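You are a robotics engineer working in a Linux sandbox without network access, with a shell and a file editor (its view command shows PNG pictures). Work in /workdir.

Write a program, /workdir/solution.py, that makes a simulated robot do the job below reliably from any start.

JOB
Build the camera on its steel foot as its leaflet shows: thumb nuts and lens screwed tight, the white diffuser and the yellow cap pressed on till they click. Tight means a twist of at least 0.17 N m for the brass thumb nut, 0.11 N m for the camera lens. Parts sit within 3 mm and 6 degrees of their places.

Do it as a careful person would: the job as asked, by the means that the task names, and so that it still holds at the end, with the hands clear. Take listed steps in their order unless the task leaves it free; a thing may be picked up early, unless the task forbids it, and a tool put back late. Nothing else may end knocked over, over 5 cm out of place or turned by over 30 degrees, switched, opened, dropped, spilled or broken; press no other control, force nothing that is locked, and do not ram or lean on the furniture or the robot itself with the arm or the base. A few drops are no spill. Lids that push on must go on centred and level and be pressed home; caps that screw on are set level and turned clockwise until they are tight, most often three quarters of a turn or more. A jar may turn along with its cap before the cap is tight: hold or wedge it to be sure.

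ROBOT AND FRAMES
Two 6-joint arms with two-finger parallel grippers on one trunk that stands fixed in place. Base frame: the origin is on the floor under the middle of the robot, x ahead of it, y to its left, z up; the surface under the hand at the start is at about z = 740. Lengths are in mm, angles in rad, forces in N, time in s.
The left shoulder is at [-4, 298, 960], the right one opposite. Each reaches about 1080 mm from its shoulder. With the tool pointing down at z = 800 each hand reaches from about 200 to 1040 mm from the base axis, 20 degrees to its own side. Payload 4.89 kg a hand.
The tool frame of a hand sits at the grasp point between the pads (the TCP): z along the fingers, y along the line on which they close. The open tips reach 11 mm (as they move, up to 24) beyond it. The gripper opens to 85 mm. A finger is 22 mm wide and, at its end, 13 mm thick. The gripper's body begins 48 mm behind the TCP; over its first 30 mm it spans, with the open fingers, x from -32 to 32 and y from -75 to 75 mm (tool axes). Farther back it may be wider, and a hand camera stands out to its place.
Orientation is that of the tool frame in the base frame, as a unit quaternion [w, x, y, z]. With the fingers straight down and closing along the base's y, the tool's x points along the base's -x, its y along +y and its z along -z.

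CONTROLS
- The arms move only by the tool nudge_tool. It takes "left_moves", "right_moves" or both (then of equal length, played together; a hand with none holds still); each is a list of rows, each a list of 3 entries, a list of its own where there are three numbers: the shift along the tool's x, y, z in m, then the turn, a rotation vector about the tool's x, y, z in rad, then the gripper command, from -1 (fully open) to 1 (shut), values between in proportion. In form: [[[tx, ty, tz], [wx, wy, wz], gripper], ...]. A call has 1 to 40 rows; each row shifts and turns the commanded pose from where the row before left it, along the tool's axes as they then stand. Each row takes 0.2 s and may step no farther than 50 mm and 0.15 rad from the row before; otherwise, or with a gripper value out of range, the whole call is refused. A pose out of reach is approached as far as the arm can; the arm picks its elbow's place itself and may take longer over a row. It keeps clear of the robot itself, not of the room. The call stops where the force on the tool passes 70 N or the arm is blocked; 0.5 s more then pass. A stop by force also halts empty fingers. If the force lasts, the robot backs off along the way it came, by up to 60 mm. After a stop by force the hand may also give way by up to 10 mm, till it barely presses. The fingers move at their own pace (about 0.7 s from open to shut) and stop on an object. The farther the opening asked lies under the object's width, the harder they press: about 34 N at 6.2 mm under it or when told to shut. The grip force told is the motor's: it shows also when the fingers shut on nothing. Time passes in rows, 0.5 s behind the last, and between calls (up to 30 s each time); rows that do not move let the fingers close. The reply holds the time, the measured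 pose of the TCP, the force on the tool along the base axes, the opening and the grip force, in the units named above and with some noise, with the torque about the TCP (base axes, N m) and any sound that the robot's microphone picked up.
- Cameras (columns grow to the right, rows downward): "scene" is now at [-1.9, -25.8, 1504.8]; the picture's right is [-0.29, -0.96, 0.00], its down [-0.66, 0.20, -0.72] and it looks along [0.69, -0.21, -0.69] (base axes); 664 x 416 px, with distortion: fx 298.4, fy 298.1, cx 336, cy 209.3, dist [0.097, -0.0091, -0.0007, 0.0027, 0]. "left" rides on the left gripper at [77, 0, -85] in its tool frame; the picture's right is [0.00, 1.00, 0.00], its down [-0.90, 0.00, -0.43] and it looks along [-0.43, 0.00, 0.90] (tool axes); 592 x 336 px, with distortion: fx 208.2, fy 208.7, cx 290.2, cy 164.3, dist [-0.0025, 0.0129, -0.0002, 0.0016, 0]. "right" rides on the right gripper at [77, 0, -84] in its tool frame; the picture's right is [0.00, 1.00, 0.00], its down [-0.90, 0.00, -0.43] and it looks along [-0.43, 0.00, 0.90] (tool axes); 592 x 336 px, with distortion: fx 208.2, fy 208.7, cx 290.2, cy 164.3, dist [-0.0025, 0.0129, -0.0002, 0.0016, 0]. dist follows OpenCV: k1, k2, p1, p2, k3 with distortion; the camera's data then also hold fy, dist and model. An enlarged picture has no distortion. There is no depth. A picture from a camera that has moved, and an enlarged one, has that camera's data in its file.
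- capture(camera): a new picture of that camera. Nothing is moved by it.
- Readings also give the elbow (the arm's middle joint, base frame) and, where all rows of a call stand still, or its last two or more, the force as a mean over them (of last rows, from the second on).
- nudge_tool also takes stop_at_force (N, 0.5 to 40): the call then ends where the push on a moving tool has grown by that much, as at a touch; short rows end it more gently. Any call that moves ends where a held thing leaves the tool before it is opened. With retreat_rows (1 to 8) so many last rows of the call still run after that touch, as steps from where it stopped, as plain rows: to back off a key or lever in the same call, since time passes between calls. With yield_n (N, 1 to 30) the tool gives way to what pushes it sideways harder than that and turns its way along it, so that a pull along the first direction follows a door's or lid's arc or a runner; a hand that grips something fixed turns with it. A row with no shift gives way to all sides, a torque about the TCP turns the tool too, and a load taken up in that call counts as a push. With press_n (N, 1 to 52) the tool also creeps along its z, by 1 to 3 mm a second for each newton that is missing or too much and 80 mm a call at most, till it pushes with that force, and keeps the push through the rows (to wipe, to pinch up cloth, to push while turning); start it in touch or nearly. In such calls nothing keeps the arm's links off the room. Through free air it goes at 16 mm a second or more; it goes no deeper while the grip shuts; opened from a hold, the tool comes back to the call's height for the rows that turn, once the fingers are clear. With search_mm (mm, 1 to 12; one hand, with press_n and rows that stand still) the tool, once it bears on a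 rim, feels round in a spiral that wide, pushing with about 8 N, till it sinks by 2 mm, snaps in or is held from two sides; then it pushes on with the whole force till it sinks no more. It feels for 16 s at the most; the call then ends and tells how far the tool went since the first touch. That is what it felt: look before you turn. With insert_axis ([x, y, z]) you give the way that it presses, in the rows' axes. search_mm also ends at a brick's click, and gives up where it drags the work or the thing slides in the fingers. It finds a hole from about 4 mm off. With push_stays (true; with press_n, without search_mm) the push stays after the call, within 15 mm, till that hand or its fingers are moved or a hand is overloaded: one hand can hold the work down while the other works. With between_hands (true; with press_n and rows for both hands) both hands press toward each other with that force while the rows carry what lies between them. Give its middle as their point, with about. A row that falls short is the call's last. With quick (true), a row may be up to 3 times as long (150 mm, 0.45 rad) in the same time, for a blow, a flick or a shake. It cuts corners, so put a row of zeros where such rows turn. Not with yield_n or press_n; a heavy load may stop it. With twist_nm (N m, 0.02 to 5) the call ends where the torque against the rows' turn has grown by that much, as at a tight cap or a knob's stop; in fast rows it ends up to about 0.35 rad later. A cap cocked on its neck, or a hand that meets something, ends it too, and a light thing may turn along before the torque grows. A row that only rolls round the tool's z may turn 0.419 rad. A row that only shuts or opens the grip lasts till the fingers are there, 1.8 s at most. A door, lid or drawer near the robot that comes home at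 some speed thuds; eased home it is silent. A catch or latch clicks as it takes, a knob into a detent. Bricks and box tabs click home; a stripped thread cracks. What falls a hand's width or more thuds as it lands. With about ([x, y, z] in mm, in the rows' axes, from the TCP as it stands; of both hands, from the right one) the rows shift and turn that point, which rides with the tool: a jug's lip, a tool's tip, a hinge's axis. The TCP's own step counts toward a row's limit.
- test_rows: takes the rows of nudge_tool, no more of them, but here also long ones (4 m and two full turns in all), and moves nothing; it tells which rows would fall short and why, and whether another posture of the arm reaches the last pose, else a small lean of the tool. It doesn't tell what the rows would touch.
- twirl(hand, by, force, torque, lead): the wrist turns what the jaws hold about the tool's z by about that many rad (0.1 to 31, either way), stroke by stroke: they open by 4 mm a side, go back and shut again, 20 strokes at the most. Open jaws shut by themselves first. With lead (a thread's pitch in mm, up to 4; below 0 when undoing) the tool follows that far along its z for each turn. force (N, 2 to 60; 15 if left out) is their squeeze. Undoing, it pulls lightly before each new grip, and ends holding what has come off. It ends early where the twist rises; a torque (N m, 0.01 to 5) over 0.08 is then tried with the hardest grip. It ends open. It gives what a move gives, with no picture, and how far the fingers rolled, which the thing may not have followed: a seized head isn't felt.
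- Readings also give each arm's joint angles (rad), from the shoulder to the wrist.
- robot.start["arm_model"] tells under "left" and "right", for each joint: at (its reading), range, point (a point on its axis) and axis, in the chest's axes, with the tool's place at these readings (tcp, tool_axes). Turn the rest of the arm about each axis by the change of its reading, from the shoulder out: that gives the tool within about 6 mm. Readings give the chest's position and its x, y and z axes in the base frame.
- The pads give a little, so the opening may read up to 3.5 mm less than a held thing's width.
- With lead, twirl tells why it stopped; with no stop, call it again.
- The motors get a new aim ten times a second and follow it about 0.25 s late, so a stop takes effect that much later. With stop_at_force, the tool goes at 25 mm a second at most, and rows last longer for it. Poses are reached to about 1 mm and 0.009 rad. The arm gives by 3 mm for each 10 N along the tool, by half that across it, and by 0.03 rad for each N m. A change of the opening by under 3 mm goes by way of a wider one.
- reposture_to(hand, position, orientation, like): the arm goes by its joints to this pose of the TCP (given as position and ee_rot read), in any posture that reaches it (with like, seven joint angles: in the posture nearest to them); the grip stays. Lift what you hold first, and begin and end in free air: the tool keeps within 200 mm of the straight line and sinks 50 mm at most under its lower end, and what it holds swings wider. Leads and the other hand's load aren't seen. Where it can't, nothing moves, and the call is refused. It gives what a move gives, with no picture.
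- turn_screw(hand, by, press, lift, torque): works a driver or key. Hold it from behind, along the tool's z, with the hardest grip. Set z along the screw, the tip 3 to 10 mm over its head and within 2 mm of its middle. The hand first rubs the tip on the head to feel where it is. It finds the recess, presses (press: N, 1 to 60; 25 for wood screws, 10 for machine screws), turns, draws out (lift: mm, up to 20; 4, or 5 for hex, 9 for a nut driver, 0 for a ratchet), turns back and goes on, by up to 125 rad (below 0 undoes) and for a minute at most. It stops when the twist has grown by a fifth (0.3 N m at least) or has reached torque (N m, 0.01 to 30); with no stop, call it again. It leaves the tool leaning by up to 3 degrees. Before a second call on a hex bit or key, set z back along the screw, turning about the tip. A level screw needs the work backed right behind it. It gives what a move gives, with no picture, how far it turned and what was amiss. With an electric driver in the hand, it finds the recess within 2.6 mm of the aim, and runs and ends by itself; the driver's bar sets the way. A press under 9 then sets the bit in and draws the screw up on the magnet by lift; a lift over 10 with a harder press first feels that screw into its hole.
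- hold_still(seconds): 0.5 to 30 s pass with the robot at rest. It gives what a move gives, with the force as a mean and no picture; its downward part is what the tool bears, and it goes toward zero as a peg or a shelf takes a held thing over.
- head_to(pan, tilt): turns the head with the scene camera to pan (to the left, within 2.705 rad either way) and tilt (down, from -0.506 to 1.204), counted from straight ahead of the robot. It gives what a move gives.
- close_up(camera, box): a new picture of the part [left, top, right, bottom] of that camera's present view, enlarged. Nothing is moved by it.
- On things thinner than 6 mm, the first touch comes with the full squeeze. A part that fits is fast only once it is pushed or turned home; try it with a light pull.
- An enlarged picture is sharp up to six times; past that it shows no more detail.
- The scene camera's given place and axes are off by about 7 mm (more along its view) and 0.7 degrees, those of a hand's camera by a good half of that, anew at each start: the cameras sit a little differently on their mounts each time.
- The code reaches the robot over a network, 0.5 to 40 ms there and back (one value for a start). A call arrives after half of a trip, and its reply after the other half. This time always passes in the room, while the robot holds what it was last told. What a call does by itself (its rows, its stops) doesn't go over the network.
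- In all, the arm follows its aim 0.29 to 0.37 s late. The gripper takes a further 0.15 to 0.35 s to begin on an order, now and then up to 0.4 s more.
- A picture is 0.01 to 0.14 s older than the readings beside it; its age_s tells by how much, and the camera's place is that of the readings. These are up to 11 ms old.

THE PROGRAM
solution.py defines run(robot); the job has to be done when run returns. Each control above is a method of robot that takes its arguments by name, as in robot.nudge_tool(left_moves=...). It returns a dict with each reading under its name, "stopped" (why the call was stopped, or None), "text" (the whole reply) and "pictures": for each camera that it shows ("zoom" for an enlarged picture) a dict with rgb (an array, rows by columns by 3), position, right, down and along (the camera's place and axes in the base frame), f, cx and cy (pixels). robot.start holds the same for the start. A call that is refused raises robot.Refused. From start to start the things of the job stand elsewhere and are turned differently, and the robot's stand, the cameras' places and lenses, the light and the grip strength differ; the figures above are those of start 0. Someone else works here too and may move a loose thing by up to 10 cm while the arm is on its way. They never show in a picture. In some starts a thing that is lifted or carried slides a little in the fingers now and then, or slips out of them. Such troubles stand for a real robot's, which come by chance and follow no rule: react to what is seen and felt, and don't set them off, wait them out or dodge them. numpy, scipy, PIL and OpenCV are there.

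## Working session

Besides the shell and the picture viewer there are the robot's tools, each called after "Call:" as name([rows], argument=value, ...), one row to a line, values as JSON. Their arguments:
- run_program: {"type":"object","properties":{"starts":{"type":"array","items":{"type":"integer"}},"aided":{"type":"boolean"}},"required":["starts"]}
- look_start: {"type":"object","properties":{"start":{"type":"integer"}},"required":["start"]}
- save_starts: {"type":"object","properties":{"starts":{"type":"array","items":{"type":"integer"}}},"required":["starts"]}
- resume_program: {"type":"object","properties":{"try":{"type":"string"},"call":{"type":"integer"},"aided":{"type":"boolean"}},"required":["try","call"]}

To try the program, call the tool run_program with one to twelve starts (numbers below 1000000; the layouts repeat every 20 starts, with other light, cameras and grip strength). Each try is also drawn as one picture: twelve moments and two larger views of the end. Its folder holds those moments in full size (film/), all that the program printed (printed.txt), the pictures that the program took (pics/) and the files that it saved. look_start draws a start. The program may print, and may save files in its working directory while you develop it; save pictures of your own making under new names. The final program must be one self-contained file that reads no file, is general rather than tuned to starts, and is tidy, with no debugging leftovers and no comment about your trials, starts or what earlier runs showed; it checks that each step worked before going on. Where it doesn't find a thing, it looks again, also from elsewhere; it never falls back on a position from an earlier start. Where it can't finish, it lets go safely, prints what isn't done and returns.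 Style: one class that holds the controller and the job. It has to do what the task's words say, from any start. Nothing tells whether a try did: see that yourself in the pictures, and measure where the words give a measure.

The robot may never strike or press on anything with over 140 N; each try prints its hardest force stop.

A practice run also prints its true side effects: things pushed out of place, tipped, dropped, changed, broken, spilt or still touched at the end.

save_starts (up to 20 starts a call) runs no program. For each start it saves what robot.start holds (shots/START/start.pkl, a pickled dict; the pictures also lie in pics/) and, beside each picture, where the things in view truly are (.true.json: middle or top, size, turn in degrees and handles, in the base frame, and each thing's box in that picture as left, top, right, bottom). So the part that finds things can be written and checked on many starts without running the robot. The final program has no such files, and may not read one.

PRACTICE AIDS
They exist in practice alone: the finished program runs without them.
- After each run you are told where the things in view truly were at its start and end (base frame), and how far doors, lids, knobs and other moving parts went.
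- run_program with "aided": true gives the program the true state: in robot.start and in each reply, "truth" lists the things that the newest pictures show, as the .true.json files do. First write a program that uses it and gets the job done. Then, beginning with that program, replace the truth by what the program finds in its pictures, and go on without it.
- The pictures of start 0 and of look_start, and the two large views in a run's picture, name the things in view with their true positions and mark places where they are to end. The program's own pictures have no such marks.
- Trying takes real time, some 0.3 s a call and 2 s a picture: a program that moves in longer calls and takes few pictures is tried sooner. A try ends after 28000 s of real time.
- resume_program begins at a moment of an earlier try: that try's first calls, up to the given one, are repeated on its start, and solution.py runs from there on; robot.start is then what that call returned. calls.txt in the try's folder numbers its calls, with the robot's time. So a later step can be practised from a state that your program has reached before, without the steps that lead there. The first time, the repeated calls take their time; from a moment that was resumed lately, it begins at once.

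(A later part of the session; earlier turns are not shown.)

```bash
cd /workdir; cat src/b_control.py
```

```text
class CameraBuilder:
    """Drives one arm with its hand camera, and builds the camera with it."""

    def __init__(self, robot):
        self.robot = robot
        self.reading = robot.start
        self.bay = None
        self.items = []
        self.foot = self.load = None
        self.surveyed = False
        self.camera_fix = np.eye(4)
        self.done = []
        self.sounds = []
        self.kept_free = []
        self.use_hand('left')

    # ------------------------------------------------------------ the arm

    def use_hand(self, hand):
        self.hand = hand
        self.aim, self.doubt = self.tool, 0.3
        self.opening = FULL_OPENING
        model = self.robot.start['arm_model'][hand]
        joints, left = np.array(model['point']), np.array(model['axis'][1])

        def in_plane(a, b):
            return np.linalg.norm(np.cross(joints[a] - joints[b], left))

        self.arm = Record(base=joints[0] + self.robot.start['chest position'],
                          offset=(joints[5] - joints[0]) @ left, upper=in_plane(3, 1),
                          fore=in_plane(4, 3), wrist=np.hypot(*(joints[6] - joints[5])[:2]),
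                          tool=joints[5, 2] - model['tcp'][2])

    @property
    def tool(self):
        w, x, y, z = self.reading[self.hand + '_ee_rot']
        return pose_at(self.reading[self.hand + '_position'], Rotation.from_quat([x, y, z, w]).as_rotvec())

    @property
    def gap(self):
        """The measured opening of the fingers."""
        return self.reading[self.hand + '_opening']

    @property
    def push(self):
        """The force on the tool."""
        return np.array(self.reading[self.hand + '_force'])

    def send(self, poses, opening=None, **options):
        """Steps the commanded pose through `poses`; returns why the arm stopped, or None."""
        if opening is not None:
            self.opening = float(np.clip(opening, 0, FULL_OPENING))
        rows, length = [], 0.0
        for pose in poses:
            step = between(self.aim, pose)
            rows.append([(step[:3, 3] / 1000).round(7).tolist(), turn_of(step).round(7).tolist(),
                         1 - 2 * self.opening / FULL_OPENING])
            self.aim, length = pose, length + np.linalg.norm(step[:3, 3])
        for first in range(0, len(rows), 40):
            self.reading = self.robot.nudge_tool(**{self.hand + '_moves': rows[first:first + 40]}, **options)
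            self.sounds += re.findall('snap|click|pop', str(self.reading.get('heard')))
            if self.reading['stopped']:
                break
        self.doubt += 0.1 + (0.004 * length) ** 2
        self.track(bool(self.reading['stopped'] or options))
        return self.reading['stopped']

    def track(self, lost):
        """Draws the idea of the commanded pose toward the measured one."""
        error = between(self.aim, self.tool)
        if lost or np.linalg.norm(error[:3, 3]) > 5:
            self.aim, self.doubt = self.tool, 0.3
        else:
            share = self.doubt / (self.doubt + 0.3)
            self.aim = self.aim @ pose_at(share * error[:3, 3], 0.4 * turn_of(error))
            self.doubt *= 1 - share

    def line_to(self, pose, step=35.0):
        way, turn = pose[:3, 3] - self.aim[:3, 3], turn_of(between(self.aim, pose))
        count = int(max(np.linalg.norm(way) / step, np.linalg.norm(turn) / 0.14)) + 1
        return [pose_at(way * share) @ self.aim @ pose_at(turn=turn * share)
                for share in np.arange(1, count + 1) / count]

    def move(self, pose, step=35.0, **options):
        return self.send(self.line_to(pose, step), **options)

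    def rise(self, height, step=20.0, **options):
        return self.move(pose_at([0, 0, height]) @ self.aim, step, **options)

    def lower(self, depth, step, force=6.0):
        """Goes straight down by `depth` or till a touch; tells whether it touched."""
        return bool(self.rise(-depth, step, stop_at_force=force))

    def ease(self):
        """Gives way to what pushes on the hand."""
        for _ in range(3):
            if np.linalg.norm(self.push) > 3:
                self.move(pose_at(self.push * [0.1, 0.1, 0.25]) @ self.aim)

    def set_fingers(self, opening):
        self.send([self.aim], opening)

    def settle(self, pose, within=0.35, tries=6):
        """Goes to a pose and corrects the arm's small misses across the vertical."""
        for _ in range(tries):
            self.move(pose)
            miss = self.tool[:3, 3] - pose[:3, 3]
            if np.hypot(*miss[:2]) < within and abs(miss[2]) < 2 * within + 0.1 \
                    and np.linalg.norm(turn_of(between(pose, self.tool))) < 0.008:
                break

    def arm_balls(self, stances):
        """Balls that fill the arm at each stance, and how well it reaches there."""
        arm, axes = self.arm, stance_axes(stances)
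        third = stances[:, :3] - arm.tool * axes[..., 2]
        x, y = (third - arm.base)[:, :2].T
        bearing = np.arctan2(y, x) - np.arcsin(np.clip(arm.offset / np.hypot(x, y), -1, 1))
        ahead = np.c_[np.cos(bearing), np.sin(bearing), 0 * bearing]
        left = np.cross([0, 0, 1], ahead)
        link = np.cross(axes[..., 2], left)
        link /= np.linalg.norm(link, axis=1, keepdims=True)
        second = third - arm.wrist * link
        first = second - arm.offset * left
        out, up = ((first - arm.base) * ahead).sum(1), first[:, 2] - arm.base[2]
        span = np.hypot(out, up)
        slope = np.arctan2(up, out) + np.arccos(np.clip(
            (arm.upper ** 2 + span ** 2 - arm.fore ** 2) / (2 * arm.upper * span), -1, 1))
        elbow = arm.base + arm.upper * (ahead * np.cos(slope)[:, None] + np.outer(np.sin(slope), [0, 0, 1]))
        roll = np.arctan2((axes[..., 1] * link).sum(1), -(axes[..., 0] * link).sum(1))
        centres = [third, second, first, elbow] + [first + s * (elbow - first) for s in (0.2, 0.4, 0.6, 0.8)]
        reach = np.minimum.reduce([arm.upper + arm.fore - 5 - span, span - 200, 200 * (2.97 - abs(roll))])
        return np.stack(centres, 1), np.array([68, 68, 75, 92, 52, 52, 52, 60.0]), reach, bearing

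    def clearance(self, stances, opening, skip=(), load=None):
        """The least room at each stance between arm, hand and load and all else (or the reach left)."""
        stances = np.atleast_2d(stances)
        balls = gripper_balls(opening)
        bulky = balls[:, 3] > 10
        if load is not None:
            rims = apply(load.pose, skin_of(load.item.part))
            balls = np.vstack([balls, np.c_[rims, np.full(len(rims), 4.0)]])
            bulky = np.r_[bulky, np.zeros(len(rims), bool)]
        centres, radii, reach, _ = self.arm_balls(stances)
        centres = np.concatenate(
            [stances[:, None, :3] + balls[:, :3] @ stance_axes(stances).swapaxes(1, 2), centres], 1)
        bulky, radii = np.r_[bulky, np.ones(len(radii), bool)], np.r_[balls[:, 3], radii]
        local = unapply(self.bay, centres)
        u, v, z = np.moveaxis(local, -1, 0)
        leaflet = (LEAFLET_U + LEAFLET_SLOPE * z - u) / np.hypot(1, LEAFLET_SLOPE)
        gaps = np.minimum.reduce([WALL_V - v, leaflet, np.where(bulky, z, np.inf)]
                                 + [gap_to(solid, local) for solid in FURNITURE + [UNSEEN] * (not self.surveyed)])
        low = z - radii < 170
        for item in self.items:
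            if not among(item, skip) and (load is None or item is not load.item):
                near = low & (np.hypot(*np.moveaxis(centres[..., :2] - item.pose[:2, 3], -1, 0))
                              < item.part.radius + radii + 40)
                points = unapply(item.pose, centres[near])
                gaps[near] = np.minimum.reduce([gaps[near]] + [gap_to(s, points) for s in item.part.solids])
        return np.minimum((gaps - radii).min(1), reach + 10 * (reach > 0))

    def unwound(self, stance):
        """The stance with its heading counted as the wrist can reach it."""
        bearing = self.arm_balls(stance[None])[3][0]
        return np.r_[stance[:3], bearing + wrap(stance[3] - bearing), stance[4]]

    def ways_to(self, start, goal):
        """Corners of ways between two stances, the low and direct ones first."""
        lowest = min(start[2], goal[2])
        if self.load:
            hull = apply(self.load.pose, hull_points(self.load.item.part.solids))
            leans = np.linspace([0, 0, 0, *start[3:]], [0, 0, 0, *goal[3:]], 5)
            lowest = max(lowest, TABLE + 13 - (stance_axes(leans)[:, 2] @ hull.T).min())
        heights = lowest + np.array([0, 10, 20, 35, 55, 80, 115, 160, 220])
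        lifted = []
        for end in (start, goal):
            above = np.array([np.r_[end[:2], max(end[2], height), end[3:]] for height in heights])
            within = np.flatnonzero(self.arm_balls(above)[2] > 0)
            lifted.append(above[np.minimum(range(len(heights)), within[-1] if len(within) else 0)])
        for up, down in zip(*lifted):
            yield [start, up, down, goal]
        hubs = [apply(self.bay, np.array([u, v, 0.0]))[:2] for u, v in ((220, 250), (120, 150), (-60, 120))]
        for (up, down, height), hub in product(zip(*lifted, heights), hubs):
            turns = np.linspace(start[3], goal[3], 11)
            yield [start, up, np.r_[hub, height, turns[5], (start[4] + goal[4]) / 2], down, goal]
            yield [start, up, np.r_[hub, height, turns[1], start[4]], np.r_[hub, height, turns[9], goal[4]], down, goal]
            yield [start, up, *(np.r_[hub, height, turns[i], 0] for i in (2, 8)), down, goal]

    def route(self, goal):
        """The first clear way to a stance, else the least narrow one; None if all are blocked."""
        ends = np.array([self.unwound(stance_of(self.aim)), self.unwound(goal)])
        opening = self.gap if self.load else self.opening
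        rooms = self.clearance(ends, opening, load=self.load)
        best, best_room = None, -4.0
        for corners in self.ways_to(*ends):
            path = stances_along(corners, 12.0, 0.08)
            wanted = np.minimum.reduce([room + 0.3 * np.linalg.norm((path - end) * [1, 1, 0, 100, 100], axis=1) - 1
                                        for room, end in zip(rooms, ends)]).clip(max=10)
            room = (self.clearance(path, opening, load=self.load) - wanted).min()
            if room >= 0:
                return corners
            if room > best_room:
                best, best_room = corners, room
        return best

    def travel(self, goal, opening=None):
        """Goes to a stance along a clear way; tells whether it got there."""
        if opening is not None and opening < self.opening - 1:
            self.set_fingers(opening)
        corners = self.route(goal)
        if corners is None:
            return False
        path = stances_along(corners, *((20.0, 0.1) if self.load else (36.0, 0.13)))
        stopped = self.send([stance_pose(stance) for stance in path[1:]])
        if opening is not None and opening > self.opening + 1 and not stopped:
            self.set_fingers(opening)
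        return not stopped and np.linalg.norm(self.tool[:3, 3] - goal[:3]) < 8

    def draw_back(self):
        """Pulls the hand up and back toward its own shoulder, out of the other's way."""
        out = (self.tool[:3, 3] - self.arm.base)[:2]
        place = self.arm.base[:2] + out * min(1.0, 380 / np.linalg.norm(out))
        self.move(pose_at(np.r_[place, TABLE + 360] - self.tool[:3, 3]) @ self.tool, 45)

    # ------------------------------------------------------------ looking

    def view_of(self, picture):
        """A view from the hand's camera, placed by the tool's reading and the calibration."""
        view = make_view(picture)
        view.tool = self.tool
        view.tool[:3, :3] = view.pose[:3, :3] @ CAMERA_AXES.T
        view.told[:3, 3] = apply(view.tool, CAMERA_PLACE)
        view.pose = view.told @ self.camera_fix
        view.hand = [(gripper_solids(self.gap), view.tool, 1.0)]
        return view

    def picture(self, points, margin=8.0):
        """An enlarged picture from the hand's camera that takes in the given points."""
        lens = self.robot.start['pictures'][self.hand]
        mount = pose_at(CAMERA_PLACE)
        mount[:3, :3] = CAMERA_AXES
        whole = Record(pose=self.tool @ mount @ self.camera_fix, f=lens['f'],
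                       centre=np.array([lens['cx'], lens['cy']]))
        size = np.array(lens['rgb'].shape[1::-1])
        pixels = np.clip(project(whole, points), 0, size)
        border = margin * whole.f / np.linalg.norm(points.mean(0) - whole.pose[:3, 3])
        half = size / 2 * np.clip(((np.ptp(pixels, axis=0) + 2 * border) / size).max(), 1 / 6, 0.9)
        middle = np.clip((pixels.min(0) + pixels.max(0)) / 2, half, size - half)
        window = np.r_[middle - half, middle + half].round().astype(int).tolist()
        return self.view_of(self.robot.close_up(camera=self.hand, box=window)['pictures']['zoom'])

    def look_from(self, point, distance, heading, slant=0.25):
        """Puts the camera where it looks down on a point, as near to the heading as it can."""
        grid = np.meshgrid(heading + np.linspace(-np.pi, np.pi, 24, endpoint=False),
                           [-0.6, -0.4, -0.2, 0, 0.2, 0.4, 0.6], [1, 1.2, 1.45])
        headings, leans, farther = (g.ravel() for g in grid)
        stances = np.c_[np.zeros((len(leans), 3)), headings, leans]
        sights = CAMERA_PLACE + np.outer(distance * farther, [-np.sin(slant), 0, np.cos(slant)])
        stances[:, :3] = point - np.einsum('nij,nj->ni', stance_axes(stances), sights)
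        cost = 0.4 * abs(headings - heading) + 1.5 * abs(leans) + abs(leans + slant) + 2 * farther
        cost[self.clearance(stances, self.gap, load=self.load) < 14] = np.inf
        return any(self.travel(stances[i]) for i in np.argsort(cost)[:4] if cost[i] < np.inf)

    def bodies(self, but=()):
        """The known things that may hide others."""
        return [(item.part.solids, self.held_pose if self.load and item is self.load.item else item.pose, 0.5)
                for item in self.items if not among(item, but)]

    def near_bodies(self, item):
        return [body for body in self.bodies([item]) if np.linalg.norm(body[1][:2, 3] - item.pose[:2, 3]) < 150]

    def find_bay(self):
        """Finds the kit's bay, takes the nearer arm for the job and clears the other away."""
        pictures, views = self.robot.start['pictures'], []
        for hand in ('left', 'right'):
            self.use_hand(hand)
            views.append(self.view_of(pictures[hand]))
        self.bay = find_tape(views)
        for hand in ('right', 'left'):
            if self.bay is None:
                self.use_hand(hand)
                self.draw_back()
                views.append(self.view_of(self.robot.capture(camera=hand)['pictures'][hand]))
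                views.append(make_view(self.robot.capture(camera='scene')['pictures']['scene']))
                self.bay = find_tape(views[:-1]) if find_tape(views[:-1]) is not None else find_tape(views)
        if self.bay is None:
            raise RuntimeError("the kit's place on the bench was not found")
        middle, distances = apply(self.bay, np.array([120.0, 230.0, 0.0])), {}
        for hand in ('left', 'right'):
            self.use_hand(hand)
            distances[hand] = np.linalg.norm(middle - self.arm.base)
        self.use_hand(max(distances, key=distances.get))
        self.draw_back()
        self.use_hand(min(distances, key=distances.get))

    def scan(self, turn):
        """Pictures of the whole bay, each from another side."""
        for index, (u, v) in enumerate([(80, 30), (300, 30), (300, 215), (300, 395), (90, 395), (90, 215)]):
            point = apply(self.bay, np.array([u, v, 0.0]))
            heading = yaw_of(self.bay) + turn + (-1.6, -0.4, 1.0, 0.3, 1.7, 2.8)[index]
            if self.look_from(point, 300, heading):
                yield self.picture(point + hull_points([tube(150, 0, 0)]), 0)

    def sightings(self, views, part):
        """Places where a part shows in the views, the surest first, as (score, pose)."""
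        found = []
        for view in views:
            found += search_foot(view, self.bay, self.bodies(self.of_kind(FOOT))) if part is FOOT \
                else search_part(view, part, self.bay)
        found.sort(key=lambda result: -result[0])
        places = []
        for score, pose in found:
            if all(np.linalg.norm(pose[:3, 3] - other[:3, 3]) > 12 + part.radius for _, other in places):
                same = [s for s, other in found if np.linalg.norm(pose[:3, 3] - other[:3, 3]) < 16]
                places.append((score + 0.15 * sum(same[1:3]), pose))
        return sorted((place for place in places if place[0] > 0.36), key=lambda place: -place[0])

    def of_kind(self, part):
        return [item for item in self.items if item.part is part]

    def is_free(self, part, pose, but=None):
        """Whether no other known thing stands at a place."""
        return all(gap_to(item.part.solids[0], unapply(item.pose, pose[:3, 3] + [0, 0, 1])) > 0.4 * part.width
                   for item in self.items if item is not but)

    def take_stock(self, views):
        """Enters the parts that the views show; tells whether all are there."""
        self.items = []
        for parts in (KINDS[1:], KINDS[:1]):
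            found = [(score, part, pose) for part in parts for score, pose in self.sightings(views, part)]
            for _, part, pose in sorted(found, key=lambda result: -result[0]):
                if len(self.of_kind(part)) < part.count and self.is_free(part, pose):
                    self.items.append(Record(part=part, pose=pose, placed=False))
        return len(self.items) == sum(part.count for part in KINDS)

    def calibrate(self, views, reach):
        """Fits the camera's true seat on the hand, along with all parts, to views from many sides."""
        items = [item for item in self.items if item.part is not FOOT]
        pairs = [(view, i) for view in views for i, item in enumerate(items)
                 if in_picture(view, project(view, item.pose[:3, 3]), 0)]
        seen = {}
        for index, near in enumerate(np.geomspace(reach, 0.7, 12)):
            matrix = np.diag(np.r_[[0.04] * 3, [5e3] * 3, np.tile([0.01, 0.01, 20], len(items))])
            vector = np.zeros(len(matrix))
            vector[:6] = -matrix[:6, :6] @ np.r_[self.camera_fix[:3, 3], turn_of(self.camera_fix)]
            for number, (view, i) in enumerate(pairs):
                item = items[i]
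                if index in (0, 6):
                    seen[number] = edges_seen(view, item.part, item.pose, self.near_bodies(item))
                terms = edge_terms(view, item.part, item.pose, near, seen[number])
                if terms and (index < 8 or support(terms) > 0.5):
                    slopes = np.c_[terms.camera, terms.part[:, :2], terms.part[:, 5] * bool(item.part.grips)]
                    where = np.r_[0:6, 6 + 3 * i:9 + 3 * i]
                    weighted = slopes.T * trust(terms, near)
                    matrix[np.ix_(where, where)] += weighted @ slopes
                    vector[where] += weighted @ terms.off
            step = np.linalg.solve(matrix, vector)
            self.camera_fix = self.camera_fix @ pose_at(step[:3], step[3:6])
            for item, (x, y, yaw) in zip(items, step[6:].reshape(-1, 3)):
                item.pose = item.pose @ pose_at([x, y, 0], [0, 0, yaw])
            for view in views:
                view.pose = view.told @ self.camera_fix

    def roughly_calibrate(self, views):
        """A first fit of the camera's seat, from where the brightly coloured parts show in each view."""
        rows, offsets = [np.zeros((1, 6))], [0.0]
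        for part in (PROCESSOR, SENSOR, HOUSING, NUT, FILTER, FOCUS, CAP):
            found = [(view, pose[:3, 3] + [0, 0, part.height / 2])
                     for view in views for score, pose in colour_patches(view, part, self.bay)
                     if score > 0.6 and in_picture(view, project(view, apply(pose, hull_points(part.solids)))).all()]
            while found:
                same = [np.linalg.norm(place - found[0][1]) < 32 for _, place in found]
                slopes, places = [], []
                for view, place in compress(found, same):
                    ray, axes = place - view.pose[:3, 3], view.pose[:3, :3]
                    slopes.append(np.c_[np.eye(2), -ray[:2] / ray[2]] @ np.c_[axes, np.cross(axes.T, ray).T])
                    places.append(place[:2])
                rows.append(np.vstack(np.array(slopes) - np.mean(slopes, axis=0)))
                offsets.append((np.mean(places, axis=0) - np.array(places)).ravel())
                found = list(compress(found, np.logical_not(same)))
        rows, offsets, step = np.vstack(rows), np.hstack(offsets), np.zeros(6)
        for scale in (8, 3, 1.5):
            weighted = rows.T / (1 + ((rows @ step - offsets) / scale) ** 2)
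            step = np.linalg.solve(weighted @ rows + np.diag([0.04] * 3 + [1e4] * 3), weighted @ offsets)
        self.camera_fix = self.camera_fix @ pose_at(step[:3], step[3:])
        for view in views:
            view.pose = view.told @ self.camera_fix

    def survey(self):
        """Finds all parts, and calibrates the hand's camera on them."""
        views = []
        for turn in (0.0, 1.3, -1.3):
            views += self.scan(turn)
            self.roughly_calibrate(views)
            if self.take_stock(views):
                break
        else:
            missing = [part.name for part in KINDS if len(self.of_kind(part)) < part.count]
            raise RuntimeError('not found on the bench: ' + ', '.join(missing))
        self.calibrate(views, 3.0)
        self.surveyed = True
        middle = apply(self.bay, np.array([100.0, 150.0, 0.0]))
        crisp = [item for item in self.items if item.part in (PROCESSOR, SENSOR, FOCUS, DIFFUSER, CAP, NUT)]
        target = min(crisp, key=lambda item: np.linalg.norm(item.pose[:3, 3] - middle))
        for turn, slant in ((2.1, 0.55), (0.0, 0.2), (-2.1, 0.5)):
            if self.look_from(target.pose[:3, 3], 165, yaw_of(self.bay) + turn, slant):
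                views.append(self.picture(apply(target.pose, hull_points(target.part.solids)), 14))
        self.calibrate(views, 1.8)
        bay = find_tape(views)
        if bay is not None and np.linalg.norm(bay[:3, 3] - self.bay[:3, 3]) < 40:
            self.bay = bay
        self.foot = self.of_kind(FOOT)[0]
        self.foot.placed = True
        self.foot.pose, _ = fit_edges(views, FOOT, self.foot.pose, lying_spread(FOOT), 3, self.bodies([self.foot]))
```

```bash
cd /workdir; sed -n 1,300p src/c_job.py
```

```text
    # ------------------------------------------------------------ keeping track of loose parts

    def loose(self, part):
        return [item for item in self.of_kind(part)
                if not item.placed and not (self.load and item is self.load.item)]

    def notice(self, view, missing=None):
        """Enters the loose parts that a view shows in new places; returns all that it shows."""
        shown, stack = [], [(item.part.solids, item.pose, 2.0) for item in self.stacked()]
        for part in KINDS[1:]:
            for score, pose in search_part(view, part, self.bay) if self.loose(part) else []:
                others = [item for item in self.loose(part) if not among(item, shown)]
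                if not others or hidden(pose[None, :3, 3] + [0, 0, part.height / 2], view.pose[:3, 3], stack)[0]:
                    continue
                item = min(others, key=lambda item: np.linalg.norm(item.pose[:3, 3] - pose[:3, 3]))
                if np.linalg.norm(item.pose[:3, 3] - pose[:3, 3]) < 5 and score > 0.3 and item is not missing:
                    shown.append(item)
                    continue
                item = missing if among(missing, others) else item
                if score > 0.42 and self.is_free(part, pose, item):
                    item.pose = pose
                    shown.append(item)
        return shown

    def search_views(self, point):
        """Wide pictures, first round a point and then all over the bay."""
        for turn in (0.0, 1.6):
            if self.look_from(point, 290, stance_of(self.aim)[3] + turn):
                yield self.picture(point + hull_points([tube(150, 0, 0)]), 0)
        yield from chain(self.scan(0.6), self.scan(-1.0))

    def locate(self, item):
        """Looks for a part that is not where it was."""
        for view in self.search_views(item.pose[:3, 3]):
            if among(item, self.notice(view, item)):
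                return
        raise RuntimeError(f'the {item.part.name} is lost')

    def close_view(self, part, pose, margin=8.0):
        return self.picture(apply(pose, hull_points(part.solids)), margin)

    def views_round(self, part, pose):
        """Close pictures of a part from three sides."""
        middle = pose[:3, 3] + [0, 0, part.height / 2]
        return [self.close_view(part, pose, 12) for turn in (0.9, 2.6, -1.6)
                if self.look_from(middle, 175, yaw_of(pose) + turn, 0.45)]

    def measure(self, item, view):
        """Refines a standing part's pose on a close picture; tells whether that shows it."""
        others = self.near_bodies(item)
        pose = snap(view, item.part, item.pose, 3.0, others)
        pose, share = fit_edges([view], item.part, pose, lying_spread(item.part), 1.2, others)
        if share > 0.45:
            item.pose = pose
        return share > 0.45

    # ------------------------------------------------------------ keeping track of the camera

    def stacked(self):
        return [item for item in self.items if item.placed]

    def stack(self):
        """The foot with all that is on it, as one part."""
        solids, marks = [], []
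        for item in self.stacked():
            x, _, z = unapply(self.foot.pose, item.pose[:3, 3])
            solids += [Record(**{**vars(s), 'x': s.x + x, 'z0': s.z0 + z, 'z1': s.z1 + z}) for s in item.part.solids]
            marks += [(r, height + z, along + x) for r, height, along in item.part.marks]
        return kind('camera', None, solids, FOOT.width, 0, marks=marks, grips=ENDWAYS)

    def measure_stack(self, views, start=None, ignored=0.0):
        """Follows the foot where it has shifted by more than `ignored`; tells whether the views show it."""
        before = self.foot.pose
        pose, share = fit_edges(views, self.stack(), before if start is None else start, lying_spread(FOOT),
                                2.5, self.bodies(self.stacked()))
        studs = np.array([(-STUD, 0, 0), (STUD, 0, 0)])
        if share > 0.45 and np.linalg.norm(apply(pose, studs) - apply(before, studs), axis=1).max() > ignored:
            for item in self.stacked():
                item.pose = pose @ between(before, item.pose)
        return share > 0.45

    def locate_stack(self):
        """Measures the foot from several sides, after a search if it is not where it was."""
        if self.measure_stack(self.views_round(self.stack(), self.foot.pose)):
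            return
        for view in self.search_views(self.foot.pose[:3, 3]):
            self.notice(view)
            for _, pose in search_foot(view, self.bay, self.bodies(self.stacked())):
                if abs(wrap(yaw_of(pose) - yaw_of(self.foot.pose))) > np.pi / 2:
                    pose = pose @ pose_at(turn=[0, 0, np.pi])
                if self.measure_stack([view], pose) \
                        and self.measure_stack(self.views_round(self.stack(), self.foot.pose)):
                    return
        raise RuntimeError('the steel foot is lost')

    def seat_of(self, step):
        """The pose that a step's part is to have."""
        pose = self.of_kind(step.on)[0].pose @ pose_at([step.x, 0, 0])
        return pose_at([*pose[:2, 3], TABLE + step.seat], [0, 0, yaw_of(self.foot.pose)])

    def top(self):
        """How high the camera stands so far."""
        return max(item.pose[2, 3] + item.part.height for item in self.stacked()) - TABLE

    # ------------------------------------------------------------ picking

    def grasps(self, part, pose, leans):
        """Stances in which the fingers close on a standing part."""
        turns = part.grips or np.linspace(-np.pi, np.pi, 36, endpoint=False)
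        headings, leans = (g.ravel() for g in np.meshgrid(yaw_of(pose) + np.array(turns), leans))
        stances = np.c_[np.zeros((len(leans), 3)), headings, leans]
        corner = np.clip(25 * leans, -7, 7)
        touch = np.c_[corner, 0 * corner, np.full(len(leans), tip_depth(part.width))]
        stances[:, :3] = pose[:3, 3] - np.einsum('nij,nj->ni', stance_axes(stances), touch)
        stances[:, 2] += part.tip + (11 - abs(corner)) * abs(np.sin(leans))
        return stances

    def grasp_like(self, part, pose, stance):
        """The grasp that is nearest to a stance in heading and has its lean."""
        stances = self.grasps(part, pose if part.grips else pose_at(pose[:3, 3], [0, 0, stance[3]]), [stance[4]])
        return stances[abs(wrap(stances[:, 3] - stance[3])).argmin()]

    def room_above(self, stances, opening, height, skip=(), load=None, levels=5):
        """The least clearance on the way straight down to each stance."""
        return np.minimum.reduce([self.clearance(stances + [0, 0, z, 0, 0], opening, skip, load)
                                  for z in np.linspace(0, height, levels)])

    def choose_grasp(self, item, skip=()):
        """The best stance for taking a standing part, and whether it can be fitted in that grasp."""
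        part = item.part
        stances = self.grasps(part, item.pose, LEANS)
        room = self.room_above(stances, wide_for(part.width), HOVER - part.tip, [item, *skip])
        direct = stances[:, 4] == 0
        if part.grips:
            direct &= abs(np.sin(stances[:, 3] - yaw_of(item.pose))) < 0.5
        cost = (0.1 * abs(wrap(stances[:, 3] - stance_of(self.aim)[3])) + 4 * abs(stances[:, 4])
                + 2.0 * ~direct + 0.25 * np.maximum(12 - room, 0)
                + 0.04 * np.maximum(30 - self.arm_balls(stances + [0, 0, HOVER, 0, 0])[2], 0))
        cost[room < 1] = np.inf
        return (stances[cost.argmin()], direct[cost.argmin()]) if cost.min() < np.inf else (None, False)

    def make_room(self, item):
        """Sets aside a part that keeps the hand from another."""
        part = item.part
        others = [other for other in self.items if not other.placed and other is not item]
        others.sort(key=lambda other: np.linalg.norm(other.pose[:3, 3] - item.pose[:3, 3]))
        for skip in [[other] for other in others] + [others[:count] for count in (2, 3, 4)]:
            if len(self.kept_free) < 3 and self.choose_grasp(item, skip)[0] is not None:
                around = np.vstack([other.pose[:3, 3] + hull_points([tube(other.part.radius + 30, 0, 0)])
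                                    for other in [item] + skip])
                return self.clear_away(skip, around)
        raise RuntimeError(f'the hand has no room at the {part.name}')

    def clear_away(self, items, zone):
        """Sets parts aside, out of the zone that some points span."""
        self.kept_free.append(zone)
        for item in items:
            self.take(item)
            self.set_aside()
        self.kept_free.pop()

    def holds(self):
        return self.load is not None and -4.0 < self.gap - self.load.width < 2.5

    @property
    def held_pose(self):
        return self.tool @ self.load.pose

    @property
    def held_height(self):
        return self.held_pose[2, 3] - TABLE

    def take(self, item):
        """Picks up a loose part; tells whether it can be fitted in that grasp."""
        part, hover = item.part, [0, 0, HOVER - item.part.tip, 0, 0]
        for _ in range(14):
            if tilt_of(item.pose) > 0.12:
                self.turn_up(item)
                continue
            stance, direct = self.choose_grasp(item)
            if stance is None:
                self.make_room(item)
                continue
            if not self.travel(stance + hover, wide_for(part.width)):
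                self.rise(30)
                continue
            before = item.pose
            self.notice(self.picture(item.pose[:3, 3] + hull_points([tube(95, 0, 0)]), 0))
            if np.linalg.norm(item.pose[:3, 3] - before[:3, 3]) > 8:
                continue
            if not self.measure(item, self.close_view(part, item.pose)):
                self.locate(item)
                continue
            stance = self.grasp_like(part, item.pose, stance)
            pose = item.pose if part.grips else pose_at(item.pose[:3, 3], [0, 0, stance[3]])
            load = Record(item=item, pose=between(stance_pose(stance), pose), width=part.width, down=DOWN)
            if self.room_above(stance[None], self.opening, hover[2], [item])[0] > 0 and self.grip(load, stance):
                return direct
        raise RuntimeError(f'the {part.name} could not be picked up')

    def grip(self, load, stance):
        """Goes down round a part and shuts the fingers; tells whether they hold it."""
        above, goal = self.aim, stance_pose(stance)
        depth = apply(load.pose, hull_points(load.item.part.solids)) @ goal[2, :3]
        self.move(pose_at([0, 0, np.clip(depth.max() + 34, 8, above[2, 3] - goal[2, 3])]) @ goal, 12)
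        if not self.move(goal, 3, stop_at_force=5):
            self.settle(goal, 0.6, 3)
            self.set_fingers(0)
            self.load = load
            load.pose[[0, 2], 3] += between(self.tool, goal)[[0, 2], 3]
            if self.holds():
                return True
            self.load = None
            self.set_fingers(wide_for(load.width))
        self.move(above, 12)
        return False

    def carry(self, stance):
        """Takes the load to a stance; tells whether it is still in the fingers."""
        for _ in range(3):
            if not self.holds() or self.travel(stance):
                return self.holds()
            self.rise(20)
        raise RuntimeError(f'there is no clear way for the {self.load.item.part.name}')

    def carry_low(self, stance):
        """Takes the load to a stance over the camera, close over the bench for as long as there is room."""
        start = stance_of(self.aim)
        stances = np.linspace(stance, np.r_[start[:2], stance[2:]], 40)
        stances[:, 2] = start[2] - self.held_height + 16
        clear = np.flatnonzero(self.room_above(stances, self.gap, stance[2] - stances[0, 2], load=self.load) > 8)
        if self.held_height < 10 and len(clear) and clear[0] < 35:
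            self.carry(stances[clear[0]])
        return self.carry(stance)

    def let_go(self, height):
        """Opens the fingers a little and draws them up, till the TCP is `height` over the table."""
        load = self.load
        load.item.pose, self.load = self.held_pose, None
        self.set_fingers(load.width + 9)
        self.rise(TABLE + height - self.aim[2, 3], 10)

    def free_map(self, but):
        """For each mm of the bay, from its corner on, how far the nearest thing or border is."""
        corner = [BAY_U[0], BAY_V[0]]
        free = np.zeros((int(np.ptp(BAY_V)), int(np.ptp(BAY_U))), np.uint8)
        free[20:-40, 35:-25] = 1
        for points in self.kept_free + [apply(item.pose, hull_points(item.part.solids))
                                        for item in self.items if item is not but]:
            paint(free, unapply(self.bay, points)[:, :2] - corner, 0)
        distances = cv2.distanceTransform(free, cv2.DIST_L2, 5)
        return lambda points: sample(distances, unapply(self.bay, points)[..., :2] - corner)

    def free_spot(self, load):
        """A stance that lays a load on the table where the hand can well take it again, or None."""
        part = load.item.part
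        down, middle = load.pose[:3, :3] @ load.down, apply(load.pose, part.middle)
        spots = level_grid(self.bay, np.arange(45.0, 380, 20), np.arange(-35.0, 420, 20), 0).reshape(-1, 3)
        headings = np.linspace(-np.pi, np.pi, 12, endpoint=False)
        stances = np.array([[*spot, heading, np.arctan2(down[0], down[2])] for spot in spots for heading in headings])
        skin = apply(load.pose, skin_of(part)) - middle
        outlines = stances[:, None, :3] + np.vstack([skin, skin[::2] / 2]) @ stance_axes(stances).swapaxes(1, 2)
        free = self.free_map(load.item)(outlines).min(1)
        stances, free = stances[free > 7], free[free > 7]
        if load.down is DOWN:
            crosswise = abs(load.pose[1, 0]) > 0.7
            again = [stances * [1, 1, 1, 1, 0] + [0, 0, part.tip + tip_depth(part.width), crosswise * np.pi / 2, 0]]
        else:
            height = max((skin @ down).max(), 10) + 12
            again = [stances * [1, 1, 1, 1, 0] + [0, 0, height, 0, lean] for lean in (-0.85, 0.7)]
        far = np.linalg.norm(stances[:, :2] - load.item.pose[:2, 3], axis=1)
        stances[:, :3] -= stance_axes(stances) @ middle
        stances[:, 2] = TABLE + ((skin + middle) @ down).max()
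        room, later = (np.minimum.reduce([self.room_above(some, wide_for(load.width), 60, [load.item], levels=2)
                                          for some in group]) for group in ([stances], again))
        cost = (0.02 * far + 0.6 * abs(wrap(stances[:, 3] - stance_of(self.aim)[3]))
                - np.minimum.reduce([room + 6, later, 2 * free]).clip(max=24))
        cost[room < 3] = np.inf
        return stances[cost.argmin()] if np.isfinite(cost).any() else None

    def set_aside(self):
        """Lays the load on a free spot, or looks for it if it has slipped out."""
        load, item = self.load, self.load.item
        item.pose = self.held_pose
        stance = self.free_spot(load) if self.holds() else stance_of(self.aim)
        if stance is None:
            raise RuntimeError(f'there is no free spot for the {item.part.name}')
        if self.carry(stance + [0, 0, 14, 0, 0]):
            self.lower(26, 1.0, 3)
        if self.holds():
            self.let_go(max(HOVER + 25, self.aim[2, 3] - TABLE + 60))
            if load.down is DOWN:
                item.pose = pose_at([*item.pose[:2, 3], TABLE], [0, 0, yaw_of(item.pose)])
            else:
                self.locate(item)
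        else:
            print(f'The {item.part.name} slipped out of the fingers.')
            item.pose, self.load = pose_at([*self.held_pose[:2, 3], TABLE]), None
            self.rise(max(TABLE + HOVER + 25 - self.aim[2, 3], 20))
```

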